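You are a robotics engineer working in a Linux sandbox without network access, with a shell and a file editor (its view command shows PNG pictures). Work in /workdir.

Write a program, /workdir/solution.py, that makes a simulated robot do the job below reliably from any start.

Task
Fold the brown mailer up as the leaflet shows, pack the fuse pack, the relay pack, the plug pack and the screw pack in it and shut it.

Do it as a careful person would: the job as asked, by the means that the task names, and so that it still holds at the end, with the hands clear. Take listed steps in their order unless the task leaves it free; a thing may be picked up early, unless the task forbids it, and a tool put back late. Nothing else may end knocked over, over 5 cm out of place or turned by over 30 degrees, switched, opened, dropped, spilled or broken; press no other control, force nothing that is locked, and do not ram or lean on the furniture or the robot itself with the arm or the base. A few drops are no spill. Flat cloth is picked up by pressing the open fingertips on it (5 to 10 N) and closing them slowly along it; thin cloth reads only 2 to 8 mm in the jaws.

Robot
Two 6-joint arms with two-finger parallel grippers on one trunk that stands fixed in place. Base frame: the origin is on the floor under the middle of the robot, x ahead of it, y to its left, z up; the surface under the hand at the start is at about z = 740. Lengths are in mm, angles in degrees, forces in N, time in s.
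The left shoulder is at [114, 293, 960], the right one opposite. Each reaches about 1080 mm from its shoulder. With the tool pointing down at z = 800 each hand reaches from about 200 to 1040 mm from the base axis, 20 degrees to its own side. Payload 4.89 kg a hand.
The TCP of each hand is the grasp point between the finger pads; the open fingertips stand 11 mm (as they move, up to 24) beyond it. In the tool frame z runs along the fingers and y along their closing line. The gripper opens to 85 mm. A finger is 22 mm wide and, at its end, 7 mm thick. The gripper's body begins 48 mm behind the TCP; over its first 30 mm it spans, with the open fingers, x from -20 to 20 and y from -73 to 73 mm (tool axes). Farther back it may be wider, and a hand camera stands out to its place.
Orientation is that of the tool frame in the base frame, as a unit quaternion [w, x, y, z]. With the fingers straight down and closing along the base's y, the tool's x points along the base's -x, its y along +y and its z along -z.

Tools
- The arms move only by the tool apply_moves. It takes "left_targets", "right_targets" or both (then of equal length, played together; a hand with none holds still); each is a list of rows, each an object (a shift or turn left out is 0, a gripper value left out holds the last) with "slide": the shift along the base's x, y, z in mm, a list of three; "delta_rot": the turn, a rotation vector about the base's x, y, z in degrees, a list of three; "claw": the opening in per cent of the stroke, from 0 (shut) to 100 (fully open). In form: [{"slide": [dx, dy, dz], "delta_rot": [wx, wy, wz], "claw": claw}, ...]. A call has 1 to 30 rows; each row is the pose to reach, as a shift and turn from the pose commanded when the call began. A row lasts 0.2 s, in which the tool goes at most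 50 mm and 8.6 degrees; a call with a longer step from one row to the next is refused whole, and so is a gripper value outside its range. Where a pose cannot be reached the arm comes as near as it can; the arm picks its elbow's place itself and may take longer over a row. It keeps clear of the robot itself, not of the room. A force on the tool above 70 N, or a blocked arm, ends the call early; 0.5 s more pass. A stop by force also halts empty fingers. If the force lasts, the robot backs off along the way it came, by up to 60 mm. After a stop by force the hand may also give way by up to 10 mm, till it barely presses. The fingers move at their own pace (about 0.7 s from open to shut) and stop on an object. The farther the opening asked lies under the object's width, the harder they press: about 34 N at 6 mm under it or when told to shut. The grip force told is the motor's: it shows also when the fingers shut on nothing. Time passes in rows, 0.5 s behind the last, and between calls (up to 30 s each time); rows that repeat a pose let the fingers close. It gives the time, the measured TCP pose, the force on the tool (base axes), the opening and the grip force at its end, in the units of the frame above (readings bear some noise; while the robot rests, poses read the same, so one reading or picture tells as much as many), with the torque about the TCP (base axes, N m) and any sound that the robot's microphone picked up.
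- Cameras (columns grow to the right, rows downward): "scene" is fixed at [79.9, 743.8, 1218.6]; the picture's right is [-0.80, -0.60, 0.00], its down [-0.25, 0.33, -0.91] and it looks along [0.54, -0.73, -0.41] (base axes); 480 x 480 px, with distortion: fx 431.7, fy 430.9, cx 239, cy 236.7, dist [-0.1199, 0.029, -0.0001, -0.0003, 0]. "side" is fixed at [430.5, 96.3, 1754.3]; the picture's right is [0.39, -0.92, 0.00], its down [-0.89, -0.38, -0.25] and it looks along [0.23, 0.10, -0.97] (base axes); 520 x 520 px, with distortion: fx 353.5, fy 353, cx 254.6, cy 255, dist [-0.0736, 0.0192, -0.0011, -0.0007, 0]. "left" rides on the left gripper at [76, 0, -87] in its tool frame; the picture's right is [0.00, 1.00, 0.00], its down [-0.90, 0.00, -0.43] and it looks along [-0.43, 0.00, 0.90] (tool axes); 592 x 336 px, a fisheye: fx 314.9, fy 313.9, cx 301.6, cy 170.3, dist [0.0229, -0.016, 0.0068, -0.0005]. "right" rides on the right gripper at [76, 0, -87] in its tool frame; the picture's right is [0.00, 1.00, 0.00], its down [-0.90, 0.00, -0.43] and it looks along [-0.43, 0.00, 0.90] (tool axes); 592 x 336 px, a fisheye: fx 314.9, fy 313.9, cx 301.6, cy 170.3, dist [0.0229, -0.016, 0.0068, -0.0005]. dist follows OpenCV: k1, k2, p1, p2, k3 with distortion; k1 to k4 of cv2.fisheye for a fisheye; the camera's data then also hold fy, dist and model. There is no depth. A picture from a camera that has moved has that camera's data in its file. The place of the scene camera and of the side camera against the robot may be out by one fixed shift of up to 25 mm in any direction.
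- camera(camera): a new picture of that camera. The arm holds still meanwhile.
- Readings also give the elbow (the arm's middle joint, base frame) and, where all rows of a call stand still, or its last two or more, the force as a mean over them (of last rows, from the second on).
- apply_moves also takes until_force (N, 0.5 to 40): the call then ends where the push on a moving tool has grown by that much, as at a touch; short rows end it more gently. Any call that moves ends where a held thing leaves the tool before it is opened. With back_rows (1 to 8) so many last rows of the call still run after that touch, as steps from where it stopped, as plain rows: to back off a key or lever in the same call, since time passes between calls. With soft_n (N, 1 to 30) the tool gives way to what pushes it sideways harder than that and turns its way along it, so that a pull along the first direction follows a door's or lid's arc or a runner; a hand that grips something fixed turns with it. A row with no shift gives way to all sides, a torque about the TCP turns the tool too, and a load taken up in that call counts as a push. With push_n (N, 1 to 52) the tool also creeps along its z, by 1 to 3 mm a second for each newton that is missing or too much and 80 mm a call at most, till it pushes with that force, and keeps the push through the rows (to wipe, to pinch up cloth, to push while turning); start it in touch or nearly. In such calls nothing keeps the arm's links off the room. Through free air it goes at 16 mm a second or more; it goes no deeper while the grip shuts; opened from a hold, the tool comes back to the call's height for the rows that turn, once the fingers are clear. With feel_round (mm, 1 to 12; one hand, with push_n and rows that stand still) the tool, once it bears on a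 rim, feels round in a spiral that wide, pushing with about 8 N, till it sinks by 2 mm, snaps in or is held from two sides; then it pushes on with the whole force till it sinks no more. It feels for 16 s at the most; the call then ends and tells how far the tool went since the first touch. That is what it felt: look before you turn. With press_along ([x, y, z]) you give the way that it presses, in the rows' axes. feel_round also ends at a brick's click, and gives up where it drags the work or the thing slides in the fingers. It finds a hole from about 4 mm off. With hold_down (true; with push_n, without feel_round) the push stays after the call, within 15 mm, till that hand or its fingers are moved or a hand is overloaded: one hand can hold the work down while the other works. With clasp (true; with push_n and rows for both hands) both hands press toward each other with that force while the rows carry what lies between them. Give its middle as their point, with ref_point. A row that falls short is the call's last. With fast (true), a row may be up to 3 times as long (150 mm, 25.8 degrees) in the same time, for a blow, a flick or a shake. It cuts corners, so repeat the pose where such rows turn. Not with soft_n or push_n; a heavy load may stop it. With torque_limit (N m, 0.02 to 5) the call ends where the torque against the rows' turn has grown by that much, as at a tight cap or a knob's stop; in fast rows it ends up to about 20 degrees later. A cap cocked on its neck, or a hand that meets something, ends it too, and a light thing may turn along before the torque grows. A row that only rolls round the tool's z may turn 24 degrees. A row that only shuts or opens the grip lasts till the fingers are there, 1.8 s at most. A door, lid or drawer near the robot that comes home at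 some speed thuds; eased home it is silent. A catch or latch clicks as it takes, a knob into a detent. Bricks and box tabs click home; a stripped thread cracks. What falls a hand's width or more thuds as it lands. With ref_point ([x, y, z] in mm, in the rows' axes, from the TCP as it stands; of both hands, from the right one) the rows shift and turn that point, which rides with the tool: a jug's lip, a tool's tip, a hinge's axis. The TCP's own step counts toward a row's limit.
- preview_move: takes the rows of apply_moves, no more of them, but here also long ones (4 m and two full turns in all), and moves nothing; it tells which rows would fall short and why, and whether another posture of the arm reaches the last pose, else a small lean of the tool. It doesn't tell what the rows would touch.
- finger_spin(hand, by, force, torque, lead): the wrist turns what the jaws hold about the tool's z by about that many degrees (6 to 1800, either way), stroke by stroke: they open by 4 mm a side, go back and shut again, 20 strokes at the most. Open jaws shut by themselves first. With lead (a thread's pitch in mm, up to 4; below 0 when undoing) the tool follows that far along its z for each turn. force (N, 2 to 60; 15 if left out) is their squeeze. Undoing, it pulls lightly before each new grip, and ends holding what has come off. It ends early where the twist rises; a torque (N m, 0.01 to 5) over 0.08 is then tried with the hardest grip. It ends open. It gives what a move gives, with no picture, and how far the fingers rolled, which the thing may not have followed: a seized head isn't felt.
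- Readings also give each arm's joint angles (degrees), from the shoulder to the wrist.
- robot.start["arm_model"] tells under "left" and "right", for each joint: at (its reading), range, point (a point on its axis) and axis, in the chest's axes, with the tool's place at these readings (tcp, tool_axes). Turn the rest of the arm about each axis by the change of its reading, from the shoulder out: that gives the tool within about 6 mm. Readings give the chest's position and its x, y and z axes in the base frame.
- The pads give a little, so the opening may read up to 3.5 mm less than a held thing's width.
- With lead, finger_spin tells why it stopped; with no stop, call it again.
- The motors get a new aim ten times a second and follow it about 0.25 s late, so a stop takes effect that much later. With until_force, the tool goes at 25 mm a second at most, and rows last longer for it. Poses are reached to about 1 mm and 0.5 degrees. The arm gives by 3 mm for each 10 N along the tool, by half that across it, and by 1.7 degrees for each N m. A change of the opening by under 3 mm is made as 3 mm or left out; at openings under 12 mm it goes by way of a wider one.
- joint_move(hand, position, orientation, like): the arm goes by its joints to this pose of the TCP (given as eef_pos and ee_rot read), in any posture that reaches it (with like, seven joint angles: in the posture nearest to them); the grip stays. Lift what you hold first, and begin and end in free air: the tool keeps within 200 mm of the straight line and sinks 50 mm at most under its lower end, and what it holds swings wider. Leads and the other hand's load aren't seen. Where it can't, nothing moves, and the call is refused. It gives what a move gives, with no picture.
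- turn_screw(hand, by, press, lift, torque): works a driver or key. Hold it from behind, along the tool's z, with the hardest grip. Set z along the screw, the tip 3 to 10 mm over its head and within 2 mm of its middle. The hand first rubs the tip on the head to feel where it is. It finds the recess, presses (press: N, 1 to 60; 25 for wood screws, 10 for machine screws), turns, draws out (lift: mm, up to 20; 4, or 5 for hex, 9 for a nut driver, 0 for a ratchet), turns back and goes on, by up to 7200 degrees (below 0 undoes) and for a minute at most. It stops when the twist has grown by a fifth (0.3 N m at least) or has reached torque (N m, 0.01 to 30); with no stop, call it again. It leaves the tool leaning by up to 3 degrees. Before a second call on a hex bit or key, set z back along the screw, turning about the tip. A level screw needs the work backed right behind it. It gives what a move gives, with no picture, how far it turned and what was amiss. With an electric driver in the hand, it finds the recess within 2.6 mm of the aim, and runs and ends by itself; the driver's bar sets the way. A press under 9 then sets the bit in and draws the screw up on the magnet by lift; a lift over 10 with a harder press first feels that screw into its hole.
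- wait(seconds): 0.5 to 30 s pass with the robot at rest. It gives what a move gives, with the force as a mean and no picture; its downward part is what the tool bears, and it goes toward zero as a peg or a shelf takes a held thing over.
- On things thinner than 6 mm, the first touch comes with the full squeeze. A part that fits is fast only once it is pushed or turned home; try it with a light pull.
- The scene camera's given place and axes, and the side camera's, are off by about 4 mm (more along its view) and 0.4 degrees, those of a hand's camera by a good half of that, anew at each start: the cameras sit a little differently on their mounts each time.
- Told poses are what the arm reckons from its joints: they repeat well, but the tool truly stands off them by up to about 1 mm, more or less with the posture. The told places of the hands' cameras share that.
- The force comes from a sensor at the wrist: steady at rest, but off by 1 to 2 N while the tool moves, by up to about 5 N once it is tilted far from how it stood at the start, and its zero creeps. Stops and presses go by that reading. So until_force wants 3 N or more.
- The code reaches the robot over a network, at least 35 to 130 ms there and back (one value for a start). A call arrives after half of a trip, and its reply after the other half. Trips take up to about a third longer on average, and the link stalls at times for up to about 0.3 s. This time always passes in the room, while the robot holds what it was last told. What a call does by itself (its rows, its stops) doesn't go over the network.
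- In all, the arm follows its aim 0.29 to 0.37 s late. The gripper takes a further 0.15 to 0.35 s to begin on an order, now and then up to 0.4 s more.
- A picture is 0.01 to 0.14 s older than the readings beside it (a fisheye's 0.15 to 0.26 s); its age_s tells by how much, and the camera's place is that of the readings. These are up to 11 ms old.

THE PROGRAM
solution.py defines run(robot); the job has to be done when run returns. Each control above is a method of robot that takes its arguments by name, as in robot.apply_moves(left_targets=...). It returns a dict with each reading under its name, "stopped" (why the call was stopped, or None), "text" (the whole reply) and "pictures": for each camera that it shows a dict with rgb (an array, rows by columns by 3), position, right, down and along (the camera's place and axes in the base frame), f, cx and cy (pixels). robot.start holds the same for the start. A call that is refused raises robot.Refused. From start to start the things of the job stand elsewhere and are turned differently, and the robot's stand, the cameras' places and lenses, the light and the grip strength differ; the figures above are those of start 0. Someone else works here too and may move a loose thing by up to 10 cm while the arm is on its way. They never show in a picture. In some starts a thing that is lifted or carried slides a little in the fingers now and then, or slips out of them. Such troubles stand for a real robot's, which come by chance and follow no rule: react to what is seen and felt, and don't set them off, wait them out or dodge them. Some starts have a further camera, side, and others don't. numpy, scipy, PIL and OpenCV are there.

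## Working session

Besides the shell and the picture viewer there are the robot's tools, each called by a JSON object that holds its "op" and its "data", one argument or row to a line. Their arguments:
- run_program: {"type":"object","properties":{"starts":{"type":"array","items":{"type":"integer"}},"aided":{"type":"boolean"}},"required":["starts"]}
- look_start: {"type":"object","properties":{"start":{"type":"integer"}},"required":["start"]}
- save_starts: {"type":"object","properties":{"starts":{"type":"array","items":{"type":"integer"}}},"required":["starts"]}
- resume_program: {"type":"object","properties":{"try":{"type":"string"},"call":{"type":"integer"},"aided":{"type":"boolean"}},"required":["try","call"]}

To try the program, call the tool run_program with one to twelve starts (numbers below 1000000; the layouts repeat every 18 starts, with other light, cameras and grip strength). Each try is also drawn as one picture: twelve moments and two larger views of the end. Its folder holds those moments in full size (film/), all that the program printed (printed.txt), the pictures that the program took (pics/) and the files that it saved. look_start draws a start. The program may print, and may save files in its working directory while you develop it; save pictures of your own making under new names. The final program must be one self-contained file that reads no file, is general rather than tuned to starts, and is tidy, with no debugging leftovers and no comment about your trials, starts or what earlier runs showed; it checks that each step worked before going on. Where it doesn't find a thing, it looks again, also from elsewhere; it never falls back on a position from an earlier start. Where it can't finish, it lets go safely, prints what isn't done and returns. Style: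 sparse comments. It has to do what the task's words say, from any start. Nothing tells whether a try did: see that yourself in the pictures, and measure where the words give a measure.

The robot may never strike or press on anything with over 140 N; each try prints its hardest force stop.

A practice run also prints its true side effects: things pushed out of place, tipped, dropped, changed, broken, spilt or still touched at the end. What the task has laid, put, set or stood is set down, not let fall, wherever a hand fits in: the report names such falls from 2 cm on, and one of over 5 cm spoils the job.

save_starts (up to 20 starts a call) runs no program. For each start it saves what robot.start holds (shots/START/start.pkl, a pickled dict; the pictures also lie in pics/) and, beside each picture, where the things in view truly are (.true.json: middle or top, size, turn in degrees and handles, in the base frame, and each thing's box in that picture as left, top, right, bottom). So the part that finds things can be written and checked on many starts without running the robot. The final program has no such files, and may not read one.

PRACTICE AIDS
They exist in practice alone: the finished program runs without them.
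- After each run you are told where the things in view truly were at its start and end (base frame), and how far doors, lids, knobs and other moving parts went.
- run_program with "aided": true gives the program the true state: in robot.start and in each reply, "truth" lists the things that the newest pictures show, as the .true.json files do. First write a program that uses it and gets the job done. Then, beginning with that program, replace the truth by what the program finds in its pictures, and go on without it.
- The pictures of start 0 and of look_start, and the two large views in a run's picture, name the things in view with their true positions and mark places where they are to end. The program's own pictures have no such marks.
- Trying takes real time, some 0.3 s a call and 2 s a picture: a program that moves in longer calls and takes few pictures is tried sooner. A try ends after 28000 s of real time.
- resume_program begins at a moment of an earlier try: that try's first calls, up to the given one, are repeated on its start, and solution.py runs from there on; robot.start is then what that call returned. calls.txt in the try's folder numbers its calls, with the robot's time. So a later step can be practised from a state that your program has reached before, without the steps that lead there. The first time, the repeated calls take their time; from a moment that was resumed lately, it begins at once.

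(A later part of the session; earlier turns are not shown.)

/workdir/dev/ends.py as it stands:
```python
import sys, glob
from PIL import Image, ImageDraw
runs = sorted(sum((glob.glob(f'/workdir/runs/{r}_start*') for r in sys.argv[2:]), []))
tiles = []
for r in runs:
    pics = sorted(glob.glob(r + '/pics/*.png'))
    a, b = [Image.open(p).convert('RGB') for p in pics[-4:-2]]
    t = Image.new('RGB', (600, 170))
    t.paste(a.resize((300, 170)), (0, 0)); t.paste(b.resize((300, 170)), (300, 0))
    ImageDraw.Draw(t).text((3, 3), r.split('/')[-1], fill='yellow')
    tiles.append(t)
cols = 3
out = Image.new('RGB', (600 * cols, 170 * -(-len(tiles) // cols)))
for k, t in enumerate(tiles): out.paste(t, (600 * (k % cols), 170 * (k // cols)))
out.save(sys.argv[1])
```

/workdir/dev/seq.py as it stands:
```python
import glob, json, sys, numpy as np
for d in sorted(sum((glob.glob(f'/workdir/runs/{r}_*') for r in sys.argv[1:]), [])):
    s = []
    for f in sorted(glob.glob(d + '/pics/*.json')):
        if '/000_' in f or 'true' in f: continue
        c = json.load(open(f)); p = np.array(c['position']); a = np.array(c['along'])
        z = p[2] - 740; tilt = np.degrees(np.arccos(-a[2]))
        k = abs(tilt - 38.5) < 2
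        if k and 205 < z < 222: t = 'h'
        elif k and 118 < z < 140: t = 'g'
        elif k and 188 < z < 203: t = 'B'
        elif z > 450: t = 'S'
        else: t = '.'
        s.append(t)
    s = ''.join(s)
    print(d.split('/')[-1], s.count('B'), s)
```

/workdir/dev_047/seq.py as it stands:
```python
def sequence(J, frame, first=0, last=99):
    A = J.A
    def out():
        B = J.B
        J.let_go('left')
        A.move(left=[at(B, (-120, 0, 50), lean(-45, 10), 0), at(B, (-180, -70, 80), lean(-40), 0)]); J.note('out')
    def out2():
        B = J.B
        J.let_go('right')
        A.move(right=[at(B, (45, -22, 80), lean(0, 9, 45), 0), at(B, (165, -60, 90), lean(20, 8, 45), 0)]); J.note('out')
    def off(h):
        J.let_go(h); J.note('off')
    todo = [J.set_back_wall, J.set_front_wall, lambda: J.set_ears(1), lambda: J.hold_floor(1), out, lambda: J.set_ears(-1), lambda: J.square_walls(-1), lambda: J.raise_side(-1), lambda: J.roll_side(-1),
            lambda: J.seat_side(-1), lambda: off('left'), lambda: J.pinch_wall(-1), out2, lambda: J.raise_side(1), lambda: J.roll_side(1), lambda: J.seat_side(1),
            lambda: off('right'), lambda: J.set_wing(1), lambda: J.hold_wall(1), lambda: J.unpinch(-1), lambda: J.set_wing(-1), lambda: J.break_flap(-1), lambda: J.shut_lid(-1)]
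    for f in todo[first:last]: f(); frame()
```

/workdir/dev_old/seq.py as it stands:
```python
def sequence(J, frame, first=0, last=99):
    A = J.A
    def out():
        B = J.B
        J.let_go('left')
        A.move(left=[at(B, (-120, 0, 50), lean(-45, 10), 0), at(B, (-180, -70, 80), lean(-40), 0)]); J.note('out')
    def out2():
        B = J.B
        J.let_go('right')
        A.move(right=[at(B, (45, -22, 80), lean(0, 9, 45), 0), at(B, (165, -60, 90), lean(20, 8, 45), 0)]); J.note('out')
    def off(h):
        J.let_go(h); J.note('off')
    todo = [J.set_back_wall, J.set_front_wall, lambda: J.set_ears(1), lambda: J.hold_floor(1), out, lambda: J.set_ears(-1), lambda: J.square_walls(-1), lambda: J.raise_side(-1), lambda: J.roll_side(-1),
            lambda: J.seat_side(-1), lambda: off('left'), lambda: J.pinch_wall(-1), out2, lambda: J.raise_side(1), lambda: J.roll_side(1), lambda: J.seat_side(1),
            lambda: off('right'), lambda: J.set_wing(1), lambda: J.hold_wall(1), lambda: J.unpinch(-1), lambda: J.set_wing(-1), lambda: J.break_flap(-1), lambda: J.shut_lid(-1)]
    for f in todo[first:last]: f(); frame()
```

{"op": "run_program", "data": {
  "starts": [36000,72001,108002,144003,180004,216005,252006,288007,324008]
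}}

```text
start 36000: the program ran to its end; ended at 740 s after 389 calls; force stops 1, the hardest at 70 N; side effects: none; picture: runs/072_start36000/film.png
truly, at the start (base frame, mm): brown mailer middle [673.0, 165.0, 741.0], turned -158.0 degrees; fuse pack middle [730.0, 402.0, 748.0], turned -20.0 degrees; brown mailer inside top [675.0, 161.0, 743.0], turned -158.0 degrees; relay pack middle [647.0, 435.0, 748.0], turned 19.0 degrees; plug pack middle [577.0, -141.0, 748.0], turned -113.0 degrees; screw pack middle [529.0, -40.0, 748.0], turned 171.0 degrees; brown mailer right lid wing middle [640.0, -28.0, 741.0], turned to 0.0 degrees (shut 90.0, open 0.0); brown mailer right back ear middle [599.0, 46.0, 741.0], turned to 0.0 degrees (shut 90.0, open 0.0); brown mailer front wall middle [642.0, 242.0, 741.0], turned to 0.0 degrees (shut 90.0, open 0.0); brown mailer right inner wall middle [499.0, 94.0, 741.0], turned to 0.0 degrees (shut 90.0, open 0.0); brown mailer right wall top middle [529.0, 106.0, 741.0], turned to 0.0 degrees (shut 90.0, open 0.0); brown mailer right front ear middle [537.0, 198.0, 741.0], turned to -0.0 degrees (shut 90.0, open 0.0); brown mailer right outer wall middle [559.0, 118.0, 741.0], turned to -0.0 degrees (shut 90.0, open 0.0); brown mailer left front ear middle [748.0, 284.0, 741.0], turned to -0.0 degrees (shut 90.0, open 0.0); brown mailer lid middle [736.0, 11.0, 741.0], turned to -0.0 degrees (shut 90.0, open 0.0); brown mailer back wall middle [705.0, 87.0, 741.0], turned to -0.0 degrees (shut 90.0, open 0.0)
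truly, at the end (base frame, mm): brown mailer middle [611.0, 0.0, 741.0], turned -87.0 degrees; fuse pack middle [609.0, 29.0, 751.0], turned 3.0 degrees; brown mailer inside top [615.0, 0.0, 743.0], turned -87.0 degrees; relay pack middle [610.0, 30.0, 768.0], turned 3.0 degrees; plug pack middle [614.0, -28.0, 751.0], turned -178.0 degrees; screw pack middle [614.0, -29.0, 768.0], turned -177.0 degrees; brown mailer left wall top middle [606.0, 90.0, 800.0], turned to 93.5 degrees (shut 90.0, open 0.0); brown mailer right wall top middle [615.0, -90.0, 800.0], turned to 93.6 degrees (shut 90.0, open 0.0); brown mailer left outer wall middle [606.0, 94.0, 771.0], turned to 89.5 degrees (shut 90.0, open 0.0); brown mailer left front ear middle [576.0, 89.0, 770.0], turned to 89.5 degrees (shut 90.0, open 0.0); brown mailer right front ear middle [585.0, -91.0, 770.0], turned to 89.5 degrees (shut 90.0, open 0.0); brown mailer right outer wall middle [616.0, -93.0, 771.0], turned to 89.5 degrees (shut 90.0, open 0.0); brown mailer left lid wing middle [607.0, 82.0, 778.0], turned to 90.6 degrees (shut 90.0, open 0.0); brown mailer left inner wall middle [606.0, 86.0, 771.0], turned to 85.7 degrees (shut 90.0, open 0.0); brown mailer right lid wing middle [615.0, -82.0, 778.0], turned to 89.9 degrees (shut 90.0, open 0.0); brown mailer left back ear middle [636.0, 92.0, 769.0], turned to 89.5 degrees (shut 90.0, open 0.0)
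truly, parts that move: brown mailer right lid wing turns from 90 (shut) to 0 (open) degrees: 0 at the start, 0 to 152.5 on the way, 89.9 at the end; brown mailer right back ear turns from 90 (shut) to 0 (open) degrees: 0 at the start, -76 to 144.7 on the way, 89.5 at the end; brown mailer front wall turns from 90 (shut) to 0 (open) degrees: 0 at the start, 0 to 159.1 on the way, 89.3 at the end; brown mailer right inner wall turns from 90 (shut) to 0 (open) degrees: 0 at the start, 0 to 110.6 on the way, 85.7 at the end; brown mailer right wall top turns from 90 (shut) to 0 (open) degrees: 0 at the start, 0 to 99.2 on the way, 93.6 at the end; brown mailer right front ear turns from 90 (shut) to 0 (open) degrees: -0 at the start, -72.2 to 144.7 on the way, 89.5 at the end; brown mailer right outer wall turns from 90 (shut) to 0 (open) degrees: -0 at the start, -0 to 90.5 on the way, 89.5 at the end; brown mailer left front ear turns from 90 (shut) to 0 (open) degrees: -0 at the start, -72.2 to 142.6 on the way, 89.5 at the end
The mailer is folded, packed and shut.

start 72001: the program ran to its end; ended at 758 s after 397 calls; force stops 0; side effects: none; picture: runs/072_start72001/film.png
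truly, at the start (base frame, mm): brown mailer middle [616.0, 5.0, 741.0], turned -178.0 degrees; fuse pack middle [524.0, 243.0, 748.0], turned -22.0 degrees; brown mailer inside top [616.0, 1.0, 743.0], turned -178.0 degrees; relay pack middle [605.0, 209.0, 748.0], turned -85.0 degrees; plug pack middle [595.0, -318.0, 748.0], turned 100.0 degrees; screw pack middle [591.0, -455.0, 748.0], turned -178.0 degrees; brown mailer tuck flap middle [623.0, -239.0, 741.0], turned to -0.0 degrees (shut 90.0, open 0.0); brown mailer right front ear middle [500.0, 84.0, 741.0], turned to -0.0 degrees (shut 90.0, open 0.0); brown mailer front wall middle [614.0, 88.0, 741.0], turned to 0.0 degrees (shut 90.0, open 0.0); brown mailer lid middle [621.0, -161.0, 741.0], turned to -0.0 degrees (shut 90.0, open 0.0); brown mailer right outer wall middle [493.0, 1.0, 741.0], turned to -0.0 degrees (shut 90.0, open 0.0); brown mailer left lid wing middle [724.0, -158.0, 741.0], turned to 0.0 degrees (shut 90.0, open 0.0); brown mailer right wall top middle [460.0, 0.0, 741.0], turned to 0.0 degrees (shut 90.0, open 0.0); brown mailer right inner wall middle [428.0, -1.0, 741.0], turned to 0.0 degrees (shut 90.0, open 0.0); brown mailer left front ear middle [727.0, 90.0, 741.0], turned to -0.0 degrees (shut 90.0, open 0.0); brown mailer right lid wing middle [517.0, -164.0, 741.0], turned to 0.0 degrees (shut 90.0, open 0.0)
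truly, at the end (base frame, mm): brown mailer middle [589.0, 3.0, 741.0], turned -87.0 degrees; fuse pack middle [588.0, 32.0, 751.0], turned 3.0 degrees; brown mailer inside top [593.0, 4.0, 743.0], turned -87.0 degrees; relay pack middle [589.0, 32.0, 768.0], turned 2.0 degrees; plug pack middle [592.0, -24.0, 751.0], turned -177.0 degrees; screw pack middle [592.0, -25.0, 768.0], turned -177.0 degrees; brown mailer left wall top middle [584.0, 94.0, 800.0], turned to 93.7 degrees (shut 90.0, open 0.0); brown mailer right wall top middle [593.0, -87.0, 800.0], turned to 93.2 degrees (shut 90.0, open 0.0); brown mailer left outer wall middle [584.0, 97.0, 771.0], turned to 89.5 degrees (shut 90.0, open 0.0); brown mailer left front ear middle [554.0, 92.0, 770.0], turned to 89.5 degrees (shut 90.0, open 0.0); brown mailer left lid wing middle [585.0, 85.0, 778.0], turned to 89.8 degrees (shut 90.0, open 0.0); brown mailer left inner wall middle [585.0, 90.0, 771.0], turned to 85.6 degrees (shut 90.0, open 0.0); brown mailer left back ear middle [614.0, 95.0, 769.0], turned to 89.5 degrees (shut 90.0, open 0.0); brown mailer right outer wall middle [594.0, -90.0, 771.0], turned to 89.5 degrees (shut 90.0, open 0.0); brown mailer right front ear middle [563.0, -88.0, 770.0], turned to 89.5 degrees (shut 90.0, open 0.0); brown mailer right lid wing middle [594.0, -79.0, 778.0], turned to 88.9 degrees (shut 90.0, open 0.0)
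truly, parts that move: brown mailer tuck flap turns from 90 (shut) to 0 (open) degrees: -0 at the start, -0 to 123.3 on the way, 89.2 at the end; brown mailer right front ear turns from 90 (shut) to 0 (open) degrees: -0 at the start, -72.8 to 143.3 on the way, 89.5 at the end; brown mailer front wall turns from 90 (shut) to 0 (open) degrees: 0 at the start, 0 to 159.3 on the way, 89.2 at the end; brown mailer lid turns from 90 (shut) to 0 (open) degrees: -0 at the start, -2.8 to 90.4 on the way, 90.3 at the end; brown mailer right outer wall turns from 90 (shut) to 0 (open) degrees: -0 at the start, -0 to 90.5 on the way, 89.5 at the end; brown mailer left lid wing turns from 90 (shut) to 0 (open) degrees: 0 at the start, 0 to 153 on the way, 89.8 at the end; brown mailer right wall top turns from 90 (shut) to 0 (open) degrees: 0 at the start, 0 to 99.1 on the way, 93.2 at the end; brown mailer right inner wall turns from 90 (shut) to 0 (open) degrees: 0 at the start, 0 to 105.2 on the way, 86.1 at the end
The mailer is folded, packed and shut.

start 108002: the program ran to its end; ended at 895 s after 472 calls; force stops 0; side effects: none; picture: runs/072_start108002/film.png
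truly, at the start (base frame, mm): brown mailer middle [701.0, 125.0, 741.0], turned 72.0 degrees; fuse pack middle [581.0, 393.0, 748.0], turned 90.0 degrees; brown mailer inside top [697.0, 126.0, 743.0], turned 72.0 degrees; relay pack middle [884.0, 254.0, 748.0], turned -3.0 degrees; plug pack middle [648.0, -163.0, 748.0], turned 154.0 degrees; screw pack middle [786.0, -308.0, 748.0], turned 68.0 degrees; brown mailer right inner wall middle [758.0, 304.0, 741.0], turned to 0.0 degrees (shut 90.0, open 0.0); brown mailer right back ear middle [657.0, 258.0, 741.0], turned to 0.0 degrees (shut 90.0, open 0.0); brown mailer right wall top middle [748.0, 273.0, 741.0], turned to 0.0 degrees (shut 90.0, open 0.0); brown mailer right lid wing middle [574.0, 274.0, 741.0], turned to 0.0 degrees (shut 90.0, open 0.0); brown mailer right outer wall middle [738.0, 242.0, 741.0], turned to -0.0 degrees (shut 90.0, open 0.0); brown mailer left inner wall middle [644.0, -54.0, 741.0], turned to 0.0 degrees (shut 90.0, open 0.0); brown mailer left wall top middle [654.0, -24.0, 741.0], turned to 0.0 degrees (shut 90.0, open 0.0); brown mailer right front ear middle [814.0, 208.0, 741.0], turned to -0.0 degrees (shut 90.0, open 0.0); brown mailer left outer wall middle [664.0, 8.0, 741.0], turned to -0.0 degrees (shut 90.0, open 0.0); brown mailer lid middle [543.0, 175.0, 741.0], turned to -0.0 degrees (shut 90.0, open 0.0)
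truly, at the end (base frame, mm): brown mailer middle [626.0, -12.0, 741.0], turned -90.0 degrees; fuse pack middle [627.0, 17.0, 751.0], turned 1.0 degrees; brown mailer inside top [630.0, -12.0, 743.0], turned -90.0 degrees; relay pack middle [628.0, 16.0, 768.0], turned 0.0 degrees; plug pack middle [627.0, -41.0, 751.0], turned 180.0 degrees; screw pack middle [627.0, -41.0, 768.0], turned 1.0 degrees; brown mailer right wall top middle [627.0, -102.0, 800.0], turned to 93.2 degrees (shut 90.0, open 0.0); brown mailer right front ear middle [596.0, -102.0, 770.0], turned to 89.5 degrees (shut 90.0, open 0.0); brown mailer right outer wall middle [627.0, -106.0, 771.0], turned to 89.5 degrees (shut 90.0, open 0.0); brown mailer left wall top middle [626.0, 78.0, 800.0], turned to 92.7 degrees (shut 90.0, open 0.0); brown mailer right lid wing middle [627.0, -94.0, 778.0], turned to 90.3 degrees (shut 90.0, open 0.0); brown mailer right inner wall middle [627.0, -98.0, 771.0], turned to 86.1 degrees (shut 90.0, open 0.0); brown mailer right back ear middle [657.0, -102.0, 769.0], turned to 89.5 degrees (shut 90.0, open 0.0); brown mailer left front ear middle [595.0, 78.0, 770.0], turned to 89.5 degrees (shut 90.0, open 0.0); brown mailer left outer wall middle [626.0, 81.0, 771.0], turned to 89.5 degrees (shut 90.0, open 0.0); brown mailer left lid wing middle [626.0, 70.0, 778.0], turned to 90.9 degrees (shut 90.0, open 0.0)
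truly, parts that move: brown mailer right inner wall turns from 90 (shut) to 0 (open) degrees: 0 at the start, 0 to 108.1 on the way, 86.1 at the end; brown mailer right back ear turns from 90 (shut) to 0 (open) degrees: 0 at the start, -75.3 to 145.9 on the way, 89.5 at the end; brown mailer right wall top turns from 90 (shut) to 0 (open) degrees: 0 at the start, 0 to 98.9 on the way, 93.2 at the end; brown mailer right lid wing turns from 90 (shut) to 0 (open) degrees: 0 at the start, 0 to 153.3 on the way, 90.3 at the end; brown mailer right outer wall turns from 90 (shut) to 0 (open) degrees: -0 at the start, -0 to 90.4 on the way, 89.5 at the end; brown mailer left inner wall turns from 90 (shut) to 0 (open) degrees: 0 at the start, 0 to 110.3 on the way, 86.6 at the end; brown mailer left wall top turns from 90 (shut) to 0 (open) degrees: 0 at the start, -0.9 to 99.1 on the way, 92.7 at the end; brown mailer right front ear turns from 90 (shut) to 0 (open) degrees: -0 at the start, -75 to 140.4 on the way, 89.5 at the end
The mailer is folded, packed and shut.

start 144003: the program ran to its end; ended at 725 s after 373 calls; force stops 0; side effects: none; picture: runs/072_start144003/film.png
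truly, at the start (base frame, mm): brown mailer middle [625.0, -15.0, 741.0], turned -94.0 degrees; fuse pack middle [843.0, 255.0, 748.0], turned -179.0 degrees; brown mailer inside top [629.0, -15.0, 743.0], turned -94.0 degrees; relay pack middle [616.0, 426.0, 748.0], turned -138.0 degrees; plug pack middle [555.0, -277.0, 748.0], turned 125.0 degrees; screw pack middle [650.0, -330.0, 748.0], turned -116.0 degrees; brown mailer right inner wall middle [613.0, -203.0, 741.0], turned to 0.0 degrees (shut 90.0, open 0.0); brown mailer right wall top middle [615.0, -170.0, 741.0], turned to 0.0 degrees (shut 90.0, open 0.0); brown mailer right outer wall middle [617.0, -138.0, 741.0], turned to -0.0 degrees (shut 90.0, open 0.0); brown mailer right front ear middle [536.0, -123.0, 741.0], turned to -0.0 degrees (shut 90.0, open 0.0); brown mailer right back ear middle [700.0, -133.0, 741.0], turned to 0.0 degrees (shut 90.0, open 0.0); brown mailer left inner wall middle [637.0, 173.0, 741.0], turned to 0.0 degrees (shut 90.0, open 0.0); brown mailer left wall top middle [635.0, 141.0, 741.0], turned to 0.0 degrees (shut 90.0, open 0.0); brown mailer left front ear middle [550.0, 104.0, 741.0], turned to -0.0 degrees (shut 90.0, open 0.0); brown mailer left outer wall middle [633.0, 108.0, 741.0], turned to -0.0 degrees (shut 90.0, open 0.0); brown mailer right lid wing middle [784.0, -129.0, 741.0], turned to 0.0 degrees (shut 90.0, open 0.0)
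truly, at the end (base frame, mm): brown mailer middle [628.0, -9.0, 741.0], turned -85.0 degrees; fuse pack middle [625.0, 20.0, 751.0], turned -175.0 degrees; brown mailer inside top [632.0, -9.0, 743.0], turned -85.0 degrees; relay pack middle [625.0, 20.0, 768.0], turned -174.0 degrees; plug pack middle [631.0, -37.0, 751.0], turned -175.0 degrees; brown mailer right wall top middle [636.0, -99.0, 800.0], turned to 93.8 degrees (shut 90.0, open 0.0); brown mailer left wall top middle [619.0, 81.0, 800.0], turned to 93.9 degrees (shut 90.0, open 0.0); brown mailer right front ear middle [606.0, -102.0, 770.0], turned to 89.5 degrees (shut 90.0, open 0.0); brown mailer right outer wall middle [637.0, -102.0, 771.0], turned to 89.5 degrees (shut 90.0, open 0.0); brown mailer right lid wing middle [636.0, -90.0, 778.0], turned to 90.6 degrees (shut 90.0, open 0.0); brown mailer right inner wall middle [636.0, -95.0, 771.0], turned to 85.5 degrees (shut 90.0, open 0.0); brown mailer left outer wall middle [619.0, 84.0, 771.0], turned to 89.5 degrees (shut 90.0, open 0.0); brown mailer left front ear middle [589.0, 78.0, 770.0], turned to 89.5 degrees (shut 90.0, open 0.0); brown mailer right back ear middle [666.0, -96.0, 769.0], turned to 89.5 degrees (shut 90.0, open 0.0); brown mailer left lid wing middle [620.0, 72.0, 778.0], turned to 90.9 degrees (shut 90.0, open 0.0); brown mailer left inner wall middle [619.0, 77.0, 771.0], turned to 85.4 degrees (shut 90.0, open 0.0)
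truly, parts that move: brown mailer right inner wall turns from 90 (shut) to 0 (open) degrees: 0 at the start, 0 to 100.1 on the way, 85.5 at the end; brown mailer right wall top turns from 90 (shut) to 0 (open) degrees: 0 at the start, 0 to 98.9 on the way, 93.8 at the end; brown mailer right outer wall turns from 90 (shut) to 0 (open) degrees: -0 at the start, -0 to 90.4 on the way, 89.5 at the end; brown mailer right front ear turns from 90 (shut) to 0 (open) degrees: -0 at the start, -72.3 to 142.6 on the way, 89.5 at the end; brown mailer right back ear turns from 90 (shut) to 0 (open) degrees: 0 at the start, -75.8 to 143.3 on the way, 89.5 at the end; brown mailer left inner wall turns from 90 (shut) to 0 (open) degrees: 0 at the start, 0 to 99.1 on the way, 85.4 at the end; brown mailer left wall top turns from 90 (shut) to 0 (open) degrees: 0 at the start, -0.8 to 99.1 on the way, 93.9 at the end; brown mailer left front ear turns from 90 (shut) to 0 (open) degrees: -0 at the start, -72.3 to 142.2 on the way, 89.5 at the end
The mailer is folded, packed and shut.

start 180004: the program ran to its end; ended at 776 s after 407 calls; force stops 0; side effects: none; picture: runs/072_start180004/film.png
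truly, at the start (base frame, mm): brown mailer middle [662.0, 66.0, 741.0], turned -97.0 degrees; fuse pack middle [841.0, 418.0, 748.0], turned 15.0 degrees; brown mailer inside top [666.0, 66.0, 743.0], turned -97.0 degrees; relay pack middle [913.0, 208.0, 748.0], turned 177.0 degrees; plug pack middle [801.0, -347.0, 748.0], turned -170.0 degrees; screw pack middle [813.0, -182.0, 748.0], turned -115.0 degrees; brown mailer right inner wall middle [638.0, -120.0, 741.0], turned to 0.0 degrees (shut 90.0, open 0.0); brown mailer right wall top middle [643.0, -88.0, 741.0], turned to 0.0 degrees (shut 90.0, open 0.0); brown mailer left front ear middle [595.0, 189.0, 741.0], turned to -0.0 degrees (shut 90.0, open 0.0); brown mailer right outer wall middle [647.0, -56.0, 741.0], turned to -0.0 degrees (shut 90.0, open 0.0); brown mailer right front ear middle [566.0, -36.0, 741.0], turned to -0.0 degrees (shut 90.0, open 0.0); brown mailer left inner wall middle [686.0, 253.0, 741.0], turned to 0.0 degrees (shut 90.0, open 0.0); brown mailer left wall top middle [682.0, 221.0, 741.0], turned to 0.0 degrees (shut 90.0, open 0.0); brown mailer left outer wall middle [678.0, 188.0, 741.0], turned to -0.0 degrees (shut 90.0, open 0.0); brown mailer front wall middle [580.0, 77.0, 741.0], turned to 0.0 degrees (shut 90.0, open 0.0); brown mailer right back ear middle [729.0, -57.0, 741.0], turned to 0.0 degrees (shut 90.0, open 0.0)
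truly, at the end (base frame, mm): brown mailer middle [620.0, 6.0, 741.0], turned -87.0 degrees; fuse pack middle [619.0, 35.0, 751.0], turned 2.0 degrees; brown mailer inside top [624.0, 6.0, 743.0], turned -87.0 degrees; relay pack middle [620.0, 35.0, 768.0], turned -178.0 degrees; plug pack middle [622.0, -23.0, 751.0], turned -178.0 degrees; screw pack middle [622.0, -23.0, 768.0], turned -178.0 degrees; brown mailer left wall top middle [616.0, 96.0, 800.0], turned to 93.4 degrees (shut 90.0, open 0.0); brown mailer right wall top middle [624.0, -84.0, 800.0], turned to 93.5 degrees (shut 90.0, open 0.0); brown mailer left outer wall middle [616.0, 99.0, 771.0], turned to 89.5 degrees (shut 90.0, open 0.0); brown mailer left front ear middle [586.0, 94.0, 770.0], turned to 89.5 degrees (shut 90.0, open 0.0); brown mailer left lid wing middle [617.0, 88.0, 778.0], turned to 90.1 degrees (shut 90.0, open 0.0); brown mailer left inner wall middle [616.0, 92.0, 771.0], turned to 85.9 degrees (shut 90.0, open 0.0); brown mailer right front ear middle [594.0, -86.0, 770.0], turned to 89.5 degrees (shut 90.0, open 0.0); brown mailer left back ear middle [646.0, 97.0, 769.0], turned to 89.5 degrees (shut 90.0, open 0.0); brown mailer right outer wall middle [625.0, -88.0, 771.0], turned to 89.5 degrees (shut 90.0, open 0.0); brown mailer right lid wing middle [624.0, -76.0, 778.0], turned to 90.4 degrees (shut 90.0, open 0.0)
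truly, parts that move: brown mailer right inner wall turns from 90 (shut) to 0 (open) degrees: 0 at the start, 0 to 110.4 on the way, 85.8 at the end; brown mailer right wall top turns from 90 (shut) to 0 (open) degrees: 0 at the start, 0 to 98.9 on the way, 93.5 at the end; brown mailer left front ear turns from 90 (shut) to 0 (open) degrees: -0 at the start, -74.6 to 143.2 on the way, 89.5 at the end; brown mailer right outer wall turns from 90 (shut) to 0 (open) degrees: -0 at the start, -0 to 90.5 on the way, 89.5 at the end; brown mailer right front ear turns from 90 (shut) to 0 (open) degrees: -0 at the start, -74.6 to 143.2 on the way, 89.5 at the end; brown mailer left inner wall turns from 90 (shut) to 0 (open) degrees: 0 at the start, -0.1 to 110.2 on the way, 85.9 at the end; brown mailer left wall top turns from 90 (shut) to 0 (open) degrees: 0 at the start, -0.8 to 99.2 on the way, 93.4 at the end; brown mailer left outer wall turns from 90 (shut) to 0 (open) degrees: -0 at the start, -0.1 to 90.5 on the way, 89.5 at the end
The mailer is folded, packed and shut.

start 216005: the program ran to its end; ended at 786 s after 398 calls; force stops 0; side effects: none; picture: runs/072_start216005/film.png
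truly, at the start (base frame, mm): brown mailer middle [555.0, 29.0, 741.0], turned -102.0 degrees; fuse pack middle [754.0, 226.0, 748.0], turned 51.0 degrees; brown mailer inside top [559.0, 28.0, 743.0], turned -102.0 degrees; relay pack middle [556.0, 334.0, 748.0], turned 33.0 degrees; plug pack middle [646.0, -271.0, 748.0], turned -40.0 degrees; screw pack middle [726.0, -318.0, 748.0], turned 177.0 degrees; brown mailer left inner wall middle [595.0, 213.0, 741.0], turned to 0.0 degrees (shut 90.0, open 0.0); brown mailer right inner wall middle [515.0, -155.0, 741.0], turned to 0.0 degrees (shut 90.0, open 0.0); brown mailer left wall top middle [588.0, 181.0, 741.0], turned to 0.0 degrees (shut 90.0, open 0.0); brown mailer right wall top middle [522.0, -124.0, 741.0], turned to 0.0 degrees (shut 90.0, open 0.0); brown mailer right back ear middle [611.0, -100.0, 741.0], turned to 0.0 degrees (shut 90.0, open 0.0); brown mailer right lid wing middle [695.0, -108.0, 741.0], turned to 0.0 degrees (shut 90.0, open 0.0); brown mailer left outer wall middle [581.0, 149.0, 741.0], turned to -0.0 degrees (shut 90.0, open 0.0); brown mailer right outer wall middle [529.0, -91.0, 741.0], turned to -0.0 degrees (shut 90.0, open 0.0); brown mailer left back ear middle [659.0, 122.0, 741.0], turned to 0.0 degrees (shut 90.0, open 0.0); brown mailer left front ear middle [499.0, 157.0, 741.0], turned to -0.0 degrees (shut 90.0, open 0.0)
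truly, at the end (base frame, mm): brown mailer middle [583.0, 5.0, 741.0], turned -87.0 degrees; fuse pack middle [581.0, 34.0, 751.0], turned 3.0 degrees; brown mailer inside top [587.0, 5.0, 743.0], turned -87.0 degrees; relay pack middle [581.0, 35.0, 768.0], turned 3.0 degrees; plug pack middle [585.0, -24.0, 751.0], turned 3.0 degrees; screw pack middle [585.0, -23.0, 768.0], turned -178.0 degrees; brown mailer left wall top middle [578.0, 95.0, 800.0], turned to 93.2 degrees (shut 90.0, open 0.0); brown mailer right wall top middle [587.0, -85.0, 800.0], turned to 93.4 degrees (shut 90.0, open 0.0); brown mailer left outer wall middle [578.0, 99.0, 771.0], turned to 89.5 degrees (shut 90.0, open 0.0); brown mailer left front ear middle [547.0, 94.0, 770.0], turned to 89.5 degrees (shut 90.0, open 0.0); brown mailer left lid wing middle [579.0, 87.0, 777.0], turned to 91.1 degrees (shut 90.0, open 0.0); brown mailer left inner wall middle [578.0, 91.0, 771.0], turned to 86.1 degrees (shut 90.0, open 0.0); brown mailer left back ear middle [608.0, 97.0, 769.0], turned to 89.5 degrees (shut 90.0, open 0.0); brown mailer right outer wall middle [587.0, -88.0, 771.0], turned to 89.5 degrees (shut 90.0, open 0.0); brown mailer right front ear middle [556.0, -86.0, 770.0], turned to 89.5 degrees (shut 90.0, open 0.0); brown mailer right lid wing middle [587.0, -77.0, 777.0], turned to 89.8 degrees (shut 90.0, open 0.0)
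truly, parts that move: brown mailer left inner wall turns from 90 (shut) to 0 (open) degrees: 0 at the start, -0.1 to 110.3 on the way, 86.1 at the end; brown mailer right inner wall turns from 90 (shut) to 0 (open) degrees: 0 at the start, 0 to 110.6 on the way, 85.9 at the end; brown mailer left wall top turns from 90 (shut) to 0 (open) degrees: 0 at the start, -0.8 to 99.2 on the way, 93.2 at the end; brown mailer right wall top turns from 90 (shut) to 0 (open) degrees: 0 at the start, 0 to 99.4 on the way, 93.4 at the end; brown mailer right back ear turns from 90 (shut) to 0 (open) degrees: 0 at the start, -76.4 to 144.8 on the way, 89.5 at the end; brown mailer right lid wing turns from 90 (shut) to 0 (open) degrees: 0 at the start, 0 to 152.9 on the way, 89.8 at the end; brown mailer left outer wall turns from 90 (shut) to 0 (open) degrees: -0 at the start, -0.1 to 90.5 on the way, 89.5 at the end; brown mailer right outer wall turns from 90 (shut) to 0 (open) degrees: -0 at the start, -0 to 90.5 on the way, 89.5 at the end
The mailer is folded, packed and shut.

start 252006: the program ran to its end; ended at 910 s after 471 calls; force stops 0; side effects: none; picture: runs/072_start252006/film.png
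truly, at the start (base frame, mm): brown mailer middle [784.0, -13.0, 741.0], turned 58.0 degrees; fuse pack middle [624.0, 381.0, 748.0], turned 34.0 degrees; brown mailer inside top [780.0, -11.0, 743.0], turned 58.0 degrees; relay pack middle [823.0, 240.0, 748.0], turned 78.0 degrees; plug pack middle [652.0, -387.0, 748.0], turned -59.0 degrees; screw pack middle [713.0, -273.0, 748.0], turned 105.0 degrees; brown mailer left inner wall middle [685.0, -173.0, 741.0], turned to 0.0 degrees (shut 90.0, open 0.0); brown mailer left wall top middle [702.0, -146.0, 741.0], turned to 0.0 degrees (shut 90.0, open 0.0); brown mailer left outer wall middle [719.0, -118.0, 741.0], turned to -0.0 degrees (shut 90.0, open 0.0); brown mailer left back ear middle [654.0, -67.0, 741.0], turned to 0.0 degrees (shut 90.0, open 0.0); brown mailer right lid wing middle [696.0, 162.0, 741.0], turned to 0.0 degrees (shut 90.0, open 0.0); brown mailer left front ear middle [794.0, -153.0, 741.0], turned to -0.0 degrees (shut 90.0, open 0.0); brown mailer left lid wing middle [588.0, -14.0, 741.0], turned to 0.0 degrees (shut 90.0, open 0.0); brown mailer tuck flap middle [576.0, 115.0, 741.0], turned to -0.0 degrees (shut 90.0, open 0.0); brown mailer right back ear middle [773.0, 127.0, 741.0], turned to 0.0 degrees (shut 90.0, open 0.0); brown mailer lid middle [643.0, 74.0, 741.0], turned to -0.0 degrees (shut 90.0, open 0.0)
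truly, at the end (base frame, mm): brown mailer middle [613.0, -11.0, 741.0], turned -86.0 degrees; fuse pack middle [611.0, 19.0, 751.0], turned 4.0 degrees; brown mailer inside top [617.0, -11.0, 743.0], turned -86.0 degrees; relay pack middle [612.0, 18.0, 768.0], turned 4.0 degrees; plug pack middle [616.0, -39.0, 751.0], turned 4.0 degrees; screw pack middle [616.0, -40.0, 768.0], turned -176.0 degrees; brown mailer right wall top middle [619.0, -101.0, 800.0], turned to 93.7 degrees (shut 90.0, open 0.0); brown mailer right front ear middle [589.0, -103.0, 770.0], turned to 89.5 degrees (shut 90.0, open 0.0); brown mailer left wall top middle [607.0, 79.0, 800.0], turned to 93.2 degrees (shut 90.0, open 0.0); brown mailer right outer wall middle [619.0, -104.0, 771.0], turned to 89.5 degrees (shut 90.0, open 0.0); brown mailer right lid wing middle [619.0, -93.0, 778.0], turned to 90.3 degrees (shut 90.0, open 0.0); brown mailer right inner wall middle [619.0, -97.0, 771.0], turned to 85.6 degrees (shut 90.0, open 0.0); brown mailer right back ear middle [649.0, -99.0, 769.0], turned to 89.5 degrees (shut 90.0, open 0.0); brown mailer left outer wall middle [607.0, 82.0, 771.0], turned to 89.5 degrees (shut 90.0, open 0.0); brown mailer left front ear middle [577.0, 77.0, 770.0], turned to 89.5 degrees (shut 90.0, open 0.0); brown mailer left lid wing middle [608.0, 71.0, 778.0], turned to 90.1 degrees (shut 90.0, open 0.0)
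truly, parts that move: brown mailer left inner wall turns from 90 (shut) to 0 (open) degrees: 0 at the start, 0 to 107.8 on the way, 86.1 at the end; brown mailer left wall top turns from 90 (shut) to 0 (open) degrees: 0 at the start, -0.8 to 98.6 on the way, 93.2 at the end; brown mailer left outer wall turns from 90 (shut) to 0 (open) degrees: -0 at the start, -0.1 to 90.5 on the way, 89.5 at the end; brown mailer left back ear turns from 90 (shut) to 0 (open) degrees: 0 at the start, -77 to 144 on the way, 89.5 at the end; brown mailer right lid wing turns from 90 (shut) to 0 (open) degrees: 0 at the start, 0 to 153.2 on the way, 90.3 at the end; brown mailer left front ear turns from 90 (shut) to 0 (open) degrees: -0 at the start, -72.8 to 142.8 on the way, 89.5 at the end; brown mailer left lid wing turns from 90 (shut) to 0 (open) degrees: 0 at the start, 0 to 152.8 on the way, 90.1 at the end; brown mailer tuck flap turns from 90 (shut) to 0 (open) degrees: -0 at the start, -0.4 to 122.3 on the way, 89.7 at the end
The mailer is folded, packed and shut.

start 288007: the program ran to its end; ended at 756 s after 395 calls; force stops 0; side effects: none; picture: runs/072_start288007/film.png
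truly, at the start (base frame, mm): brown mailer middle [672.0, -105.0, 741.0], turned -101.0 degrees; fuse pack middle [725.0, 246.0, 748.0], turned 56.0 degrees; brown mailer inside top [676.0, -106.0, 743.0], turned -101.0 degrees; relay pack middle [617.0, 217.0, 748.0], turned -22.0 degrees; plug pack middle [683.0, -497.0, 748.0], turned -88.0 degrees; screw pack middle [924.0, -302.0, 748.0], turned -106.0 degrees; brown mailer right inner wall middle [635.0, -289.0, 741.0], turned to 0.0 degrees (shut 90.0, open 0.0); brown mailer right front ear middle [569.0, -200.0, 741.0], turned to -0.0 degrees (shut 90.0, open 0.0); brown mailer right wall top middle [641.0, -258.0, 741.0], turned to 0.0 degrees (shut 90.0, open 0.0); brown mailer right outer wall middle [648.0, -226.0, 741.0], turned to -0.0 degrees (shut 90.0, open 0.0); brown mailer left front ear middle [614.0, 23.0, 741.0], turned to -0.0 degrees (shut 90.0, open 0.0); brown mailer left inner wall middle [709.0, 79.0, 741.0], turned to 0.0 degrees (shut 90.0, open 0.0); brown mailer right back ear middle [730.0, -233.0, 741.0], turned to 0.0 degrees (shut 90.0, open 0.0); brown mailer left wall top middle [703.0, 48.0, 741.0], turned to 0.0 degrees (shut 90.0, open 0.0); brown mailer front wall middle [591.0, -88.0, 741.0], turned to 0.0 degrees (shut 90.0, open 0.0); brown mailer left outer wall middle [696.0, 16.0, 741.0], turned to -0.0 degrees (shut 90.0, open 0.0)
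truly, at the end (base frame, mm): brown mailer middle [622.0, 2.0, 741.0], turned -87.0 degrees; fuse pack middle [619.0, 29.0, 751.0], turned 3.0 degrees; brown mailer inside top [626.0, 2.0, 743.0], turned -87.0 degrees; relay pack middle [620.0, 30.0, 768.0], turned 3.0 degrees; plug pack middle [623.0, -26.0, 751.0], turned 3.0 degrees; screw pack middle [623.0, -25.0, 768.0], turned -177.0 degrees; brown mailer left wall top middle [616.0, 92.0, 800.0], turned to 93.4 degrees (shut 90.0, open 0.0); brown mailer right wall top middle [627.0, -88.0, 800.0], turned to 93.4 degrees (shut 90.0, open 0.0); brown mailer left outer wall middle [616.0, 96.0, 771.0], turned to 89.5 degrees (shut 90.0, open 0.0); brown mailer left front ear middle [586.0, 90.0, 770.0], turned to 89.5 degrees (shut 90.0, open 0.0); brown mailer right front ear middle [596.0, -90.0, 770.0], turned to 89.5 degrees (shut 90.0, open 0.0); brown mailer left lid wing middle [617.0, 84.0, 777.0], turned to 89.4 degrees (shut 90.0, open 0.0); brown mailer left inner wall middle [617.0, 88.0, 771.0], turned to 85.9 degrees (shut 90.0, open 0.0); brown mailer right outer wall middle [627.0, -91.0, 771.0], turned to 89.5 degrees (shut 90.0, open 0.0); brown mailer left back ear middle [646.0, 94.0, 769.0], turned to 89.5 degrees (shut 90.0, open 0.0); brown mailer right lid wing middle [627.0, -80.0, 777.0], turned to 89.4 degrees (shut 90.0, open 0.0)
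truly, parts that move: brown mailer right inner wall turns from 90 (shut) to 0 (open) degrees: 0 at the start, 0 to 109.8 on the way, 85.9 at the end; brown mailer right front ear turns from 90 (shut) to 0 (open) degrees: -0 at the start, -73.9 to 145 on the way, 89.5 at the end; brown mailer right wall top turns from 90 (shut) to 0 (open) degrees: 0 at the start, 0 to 98.8 on the way, 93.4 at the end; brown mailer right outer wall turns from 90 (shut) to 0 (open) degrees: -0 at the start, -0 to 90.4 on the way, 89.5 at the end; brown mailer left front ear turns from 90 (shut) to 0 (open) degrees: -0 at the start, -73.9 to 144.6 on the way, 89.5 at the end; brown mailer left inner wall turns from 90 (shut) to 0 (open) degrees: 0 at the start, 0 to 107.8 on the way, 85.9 at the end; brown mailer right back ear turns from 90 (shut) to 0 (open) degrees: 0 at the start, -76 to 142.9 on the way, 89.5 at the end; brown mailer left wall top turns from 90 (shut) to 0 (open) degrees: 0 at the start, -0.8 to 98.5 on the way, 93.4 at the end
The mailer is folded, packed and shut.

start 324008: the program ran to its end; ended at 771 s after 420 calls; force stops 0; side effects: none; picture: runs/072_start324008/film.png
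truly, at the start (base frame, mm): brown mailer middle [721.0, -82.0, 741.0], turned -112.0 degrees; fuse pack middle [921.0, 130.0, 748.0], turned 10.0 degrees; brown mailer inside top [725.0, -83.0, 743.0], turned -112.0 degrees; relay pack middle [594.0, 290.0, 748.0], turned 127.0 degrees; plug pack middle [743.0, -308.0, 748.0], turned 120.0 degrees; screw pack middle [684.0, -434.0, 748.0], turned 5.0 degrees; brown mailer left front ear middle [687.0, 54.0, 741.0], turned to -0.0 degrees (shut 90.0, open 0.0); brown mailer left inner wall middle [791.0, 93.0, 741.0], turned to 0.0 degrees (shut 90.0, open 0.0); brown mailer left wall top middle [779.0, 63.0, 741.0], turned to 0.0 degrees (shut 90.0, open 0.0); brown mailer left outer wall middle [767.0, 33.0, 741.0], turned to -0.0 degrees (shut 90.0, open 0.0); brown mailer front wall middle [644.0, -51.0, 741.0], turned to 0.0 degrees (shut 90.0, open 0.0); brown mailer right inner wall middle [652.0, -257.0, 741.0], turned to 0.0 degrees (shut 90.0, open 0.0); brown mailer right wall top middle [664.0, -227.0, 741.0], turned to 0.0 degrees (shut 90.0, open 0.0); brown mailer left back ear middle [839.0, -6.0, 741.0], turned to 0.0 degrees (shut 90.0, open 0.0); brown mailer right back ear middle [756.0, -218.0, 741.0], turned to 0.0 degrees (shut 90.0, open 0.0); brown mailer right outer wall middle [676.0, -196.0, 741.0], turned to -0.0 degrees (shut 90.0, open 0.0)
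truly, at the end (base frame, mm): brown mailer middle [623.0, 3.0, 741.0], turned -87.0 degrees; fuse pack middle [621.0, 32.0, 751.0], turned 3.0 degrees; brown mailer inside top [627.0, 3.0, 743.0], turned -87.0 degrees; relay pack middle [623.0, 32.0, 768.0], turned -176.0 degrees; plug pack middle [624.0, -26.0, 751.0], turned -177.0 degrees; screw pack middle [624.0, -28.0, 768.0], turned 3.0 degrees; brown mailer left wall top middle [618.0, 93.0, 800.0], turned to 93.9 degrees (shut 90.0, open 0.0); brown mailer right wall top middle [627.0, -87.0, 800.0], turned to 94.5 degrees (shut 90.0, open 0.0); brown mailer left outer wall middle [618.0, 96.0, 771.0], turned to 89.5 degrees (shut 90.0, open 0.0); brown mailer left front ear middle [588.0, 91.0, 770.0], turned to 89.5 degrees (shut 90.0, open 0.0); brown mailer left lid wing middle [619.0, 85.0, 778.0], turned to 89.9 degrees (shut 90.0, open 0.0); brown mailer left inner wall middle [618.0, 89.0, 771.0], turned to 85.4 degrees (shut 90.0, open 0.0); brown mailer right front ear middle [596.0, -89.0, 770.0], turned to 89.5 degrees (shut 90.0, open 0.0); brown mailer right outer wall middle [627.0, -91.0, 771.0], turned to 89.6 degrees (shut 90.0, open 0.0); brown mailer left back ear middle [648.0, 94.0, 769.0], turned to 89.5 degrees (shut 90.0, open 0.0); brown mailer right lid wing middle [627.0, -79.0, 778.0], turned to 90.4 degrees (shut 90.0, open 0.0)
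truly, parts that move: brown mailer left front ear turns from 90 (shut) to 0 (open) degrees: -0 at the start, -73.5 to 142.7 on the way, 89.5 at the end; brown mailer left inner wall turns from 90 (shut) to 0 (open) degrees: 0 at the start, 0 to 109.3 on the way, 85.4 at the end; brown mailer left wall top turns from 90 (shut) to 0 (open) degrees: 0 at the start, -0.8 to 99.3 on the way, 93.9 at the end; brown mailer left outer wall turns from 90 (shut) to 0 (open) degrees: -0 at the start, -0 to 90.4 on the way, 89.5 at the end; brown mailer front wall turns from 90 (shut) to 0 (open) degrees: 0 at the start, 0 to 159.5 on the way, 89.2 at the end; brown mailer right inner wall turns from 90 (shut) to 0 (open) degrees: 0 at the start, 0 to 98.4 on the way, 84.8 at the end; brown mailer right wall top turns from 90 (shut) to 0 (open) degrees: 0 at the start, 0 to 98.3 on the way, 94.5 at the end; brown mailer left back ear turns from 90 (shut) to 0 (open) degrees: 0 at the start, -75.6 to 144.9 on the way, 89.5 at the end
The mailer is folded, packed and shut.
```

```bash
cd /workdir && cp solution.py dev/solution_072.py && ls -d tries/07* 2>/dev/null; ls; python3 dev/ends.py dev/a.png 071 072; python3 dev/seq.py 071 072
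```

```text
__pycache__
dev
dev_047
dev_old
pics
runs
shots
solution.py
start0
071_start200 4 SSSSSS..hghg....hg...........................hg.B.hg.B.hg.B.hg.B..............
071_start500004 4 SSSSSS..hghg.......................hg.B.hg.B.hg.B..g.B..............
071_start57 4 SSSSSS..hgSSSS..hg.......................hg.B.hg.B.hg.B.hg.B..............
071_start82 4 SSSSSS..hghg.......................hg.B.hg.B.hg.B.hg.B..............
072_start108002 4 SSSSSS..hghgSSSS..hg...............................hg.B.hg.B.hg.B.hgSSSS..hg.B..............
072_start144003 4 SSSSSS..hg.......................hg.B.hg.B.hg.B.hg.B..............
072_start180004 4 SSSSSS..hghg.......................hg.B.hg.B.hg.B.hg.B..............
072_start216005 4 SSSSSS..hghg.......................hg.B.hg.B.hg.B.hg.B..............
072_start252006 4 SSSSSS..hghg.........................................hg.B.hg.B.hg.B.hg.B..............
072_start288007 4 SSSSSS..hghg.......................hg.B.hghg.B.hg.B.hg.B..............
072_start324008 4 SSSSSS..hghg...........................hg.B.hg.B.hg.B.hgSSSS..hg.B..............
072_start36000 4 SSSSSS..hghg.......................hg.B.hg.B.hg.B.hg.B..............
072_start72001 4 SSSSSS..hghghg.......................hg.B.hg.B.hg.B.hg.B..............
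```

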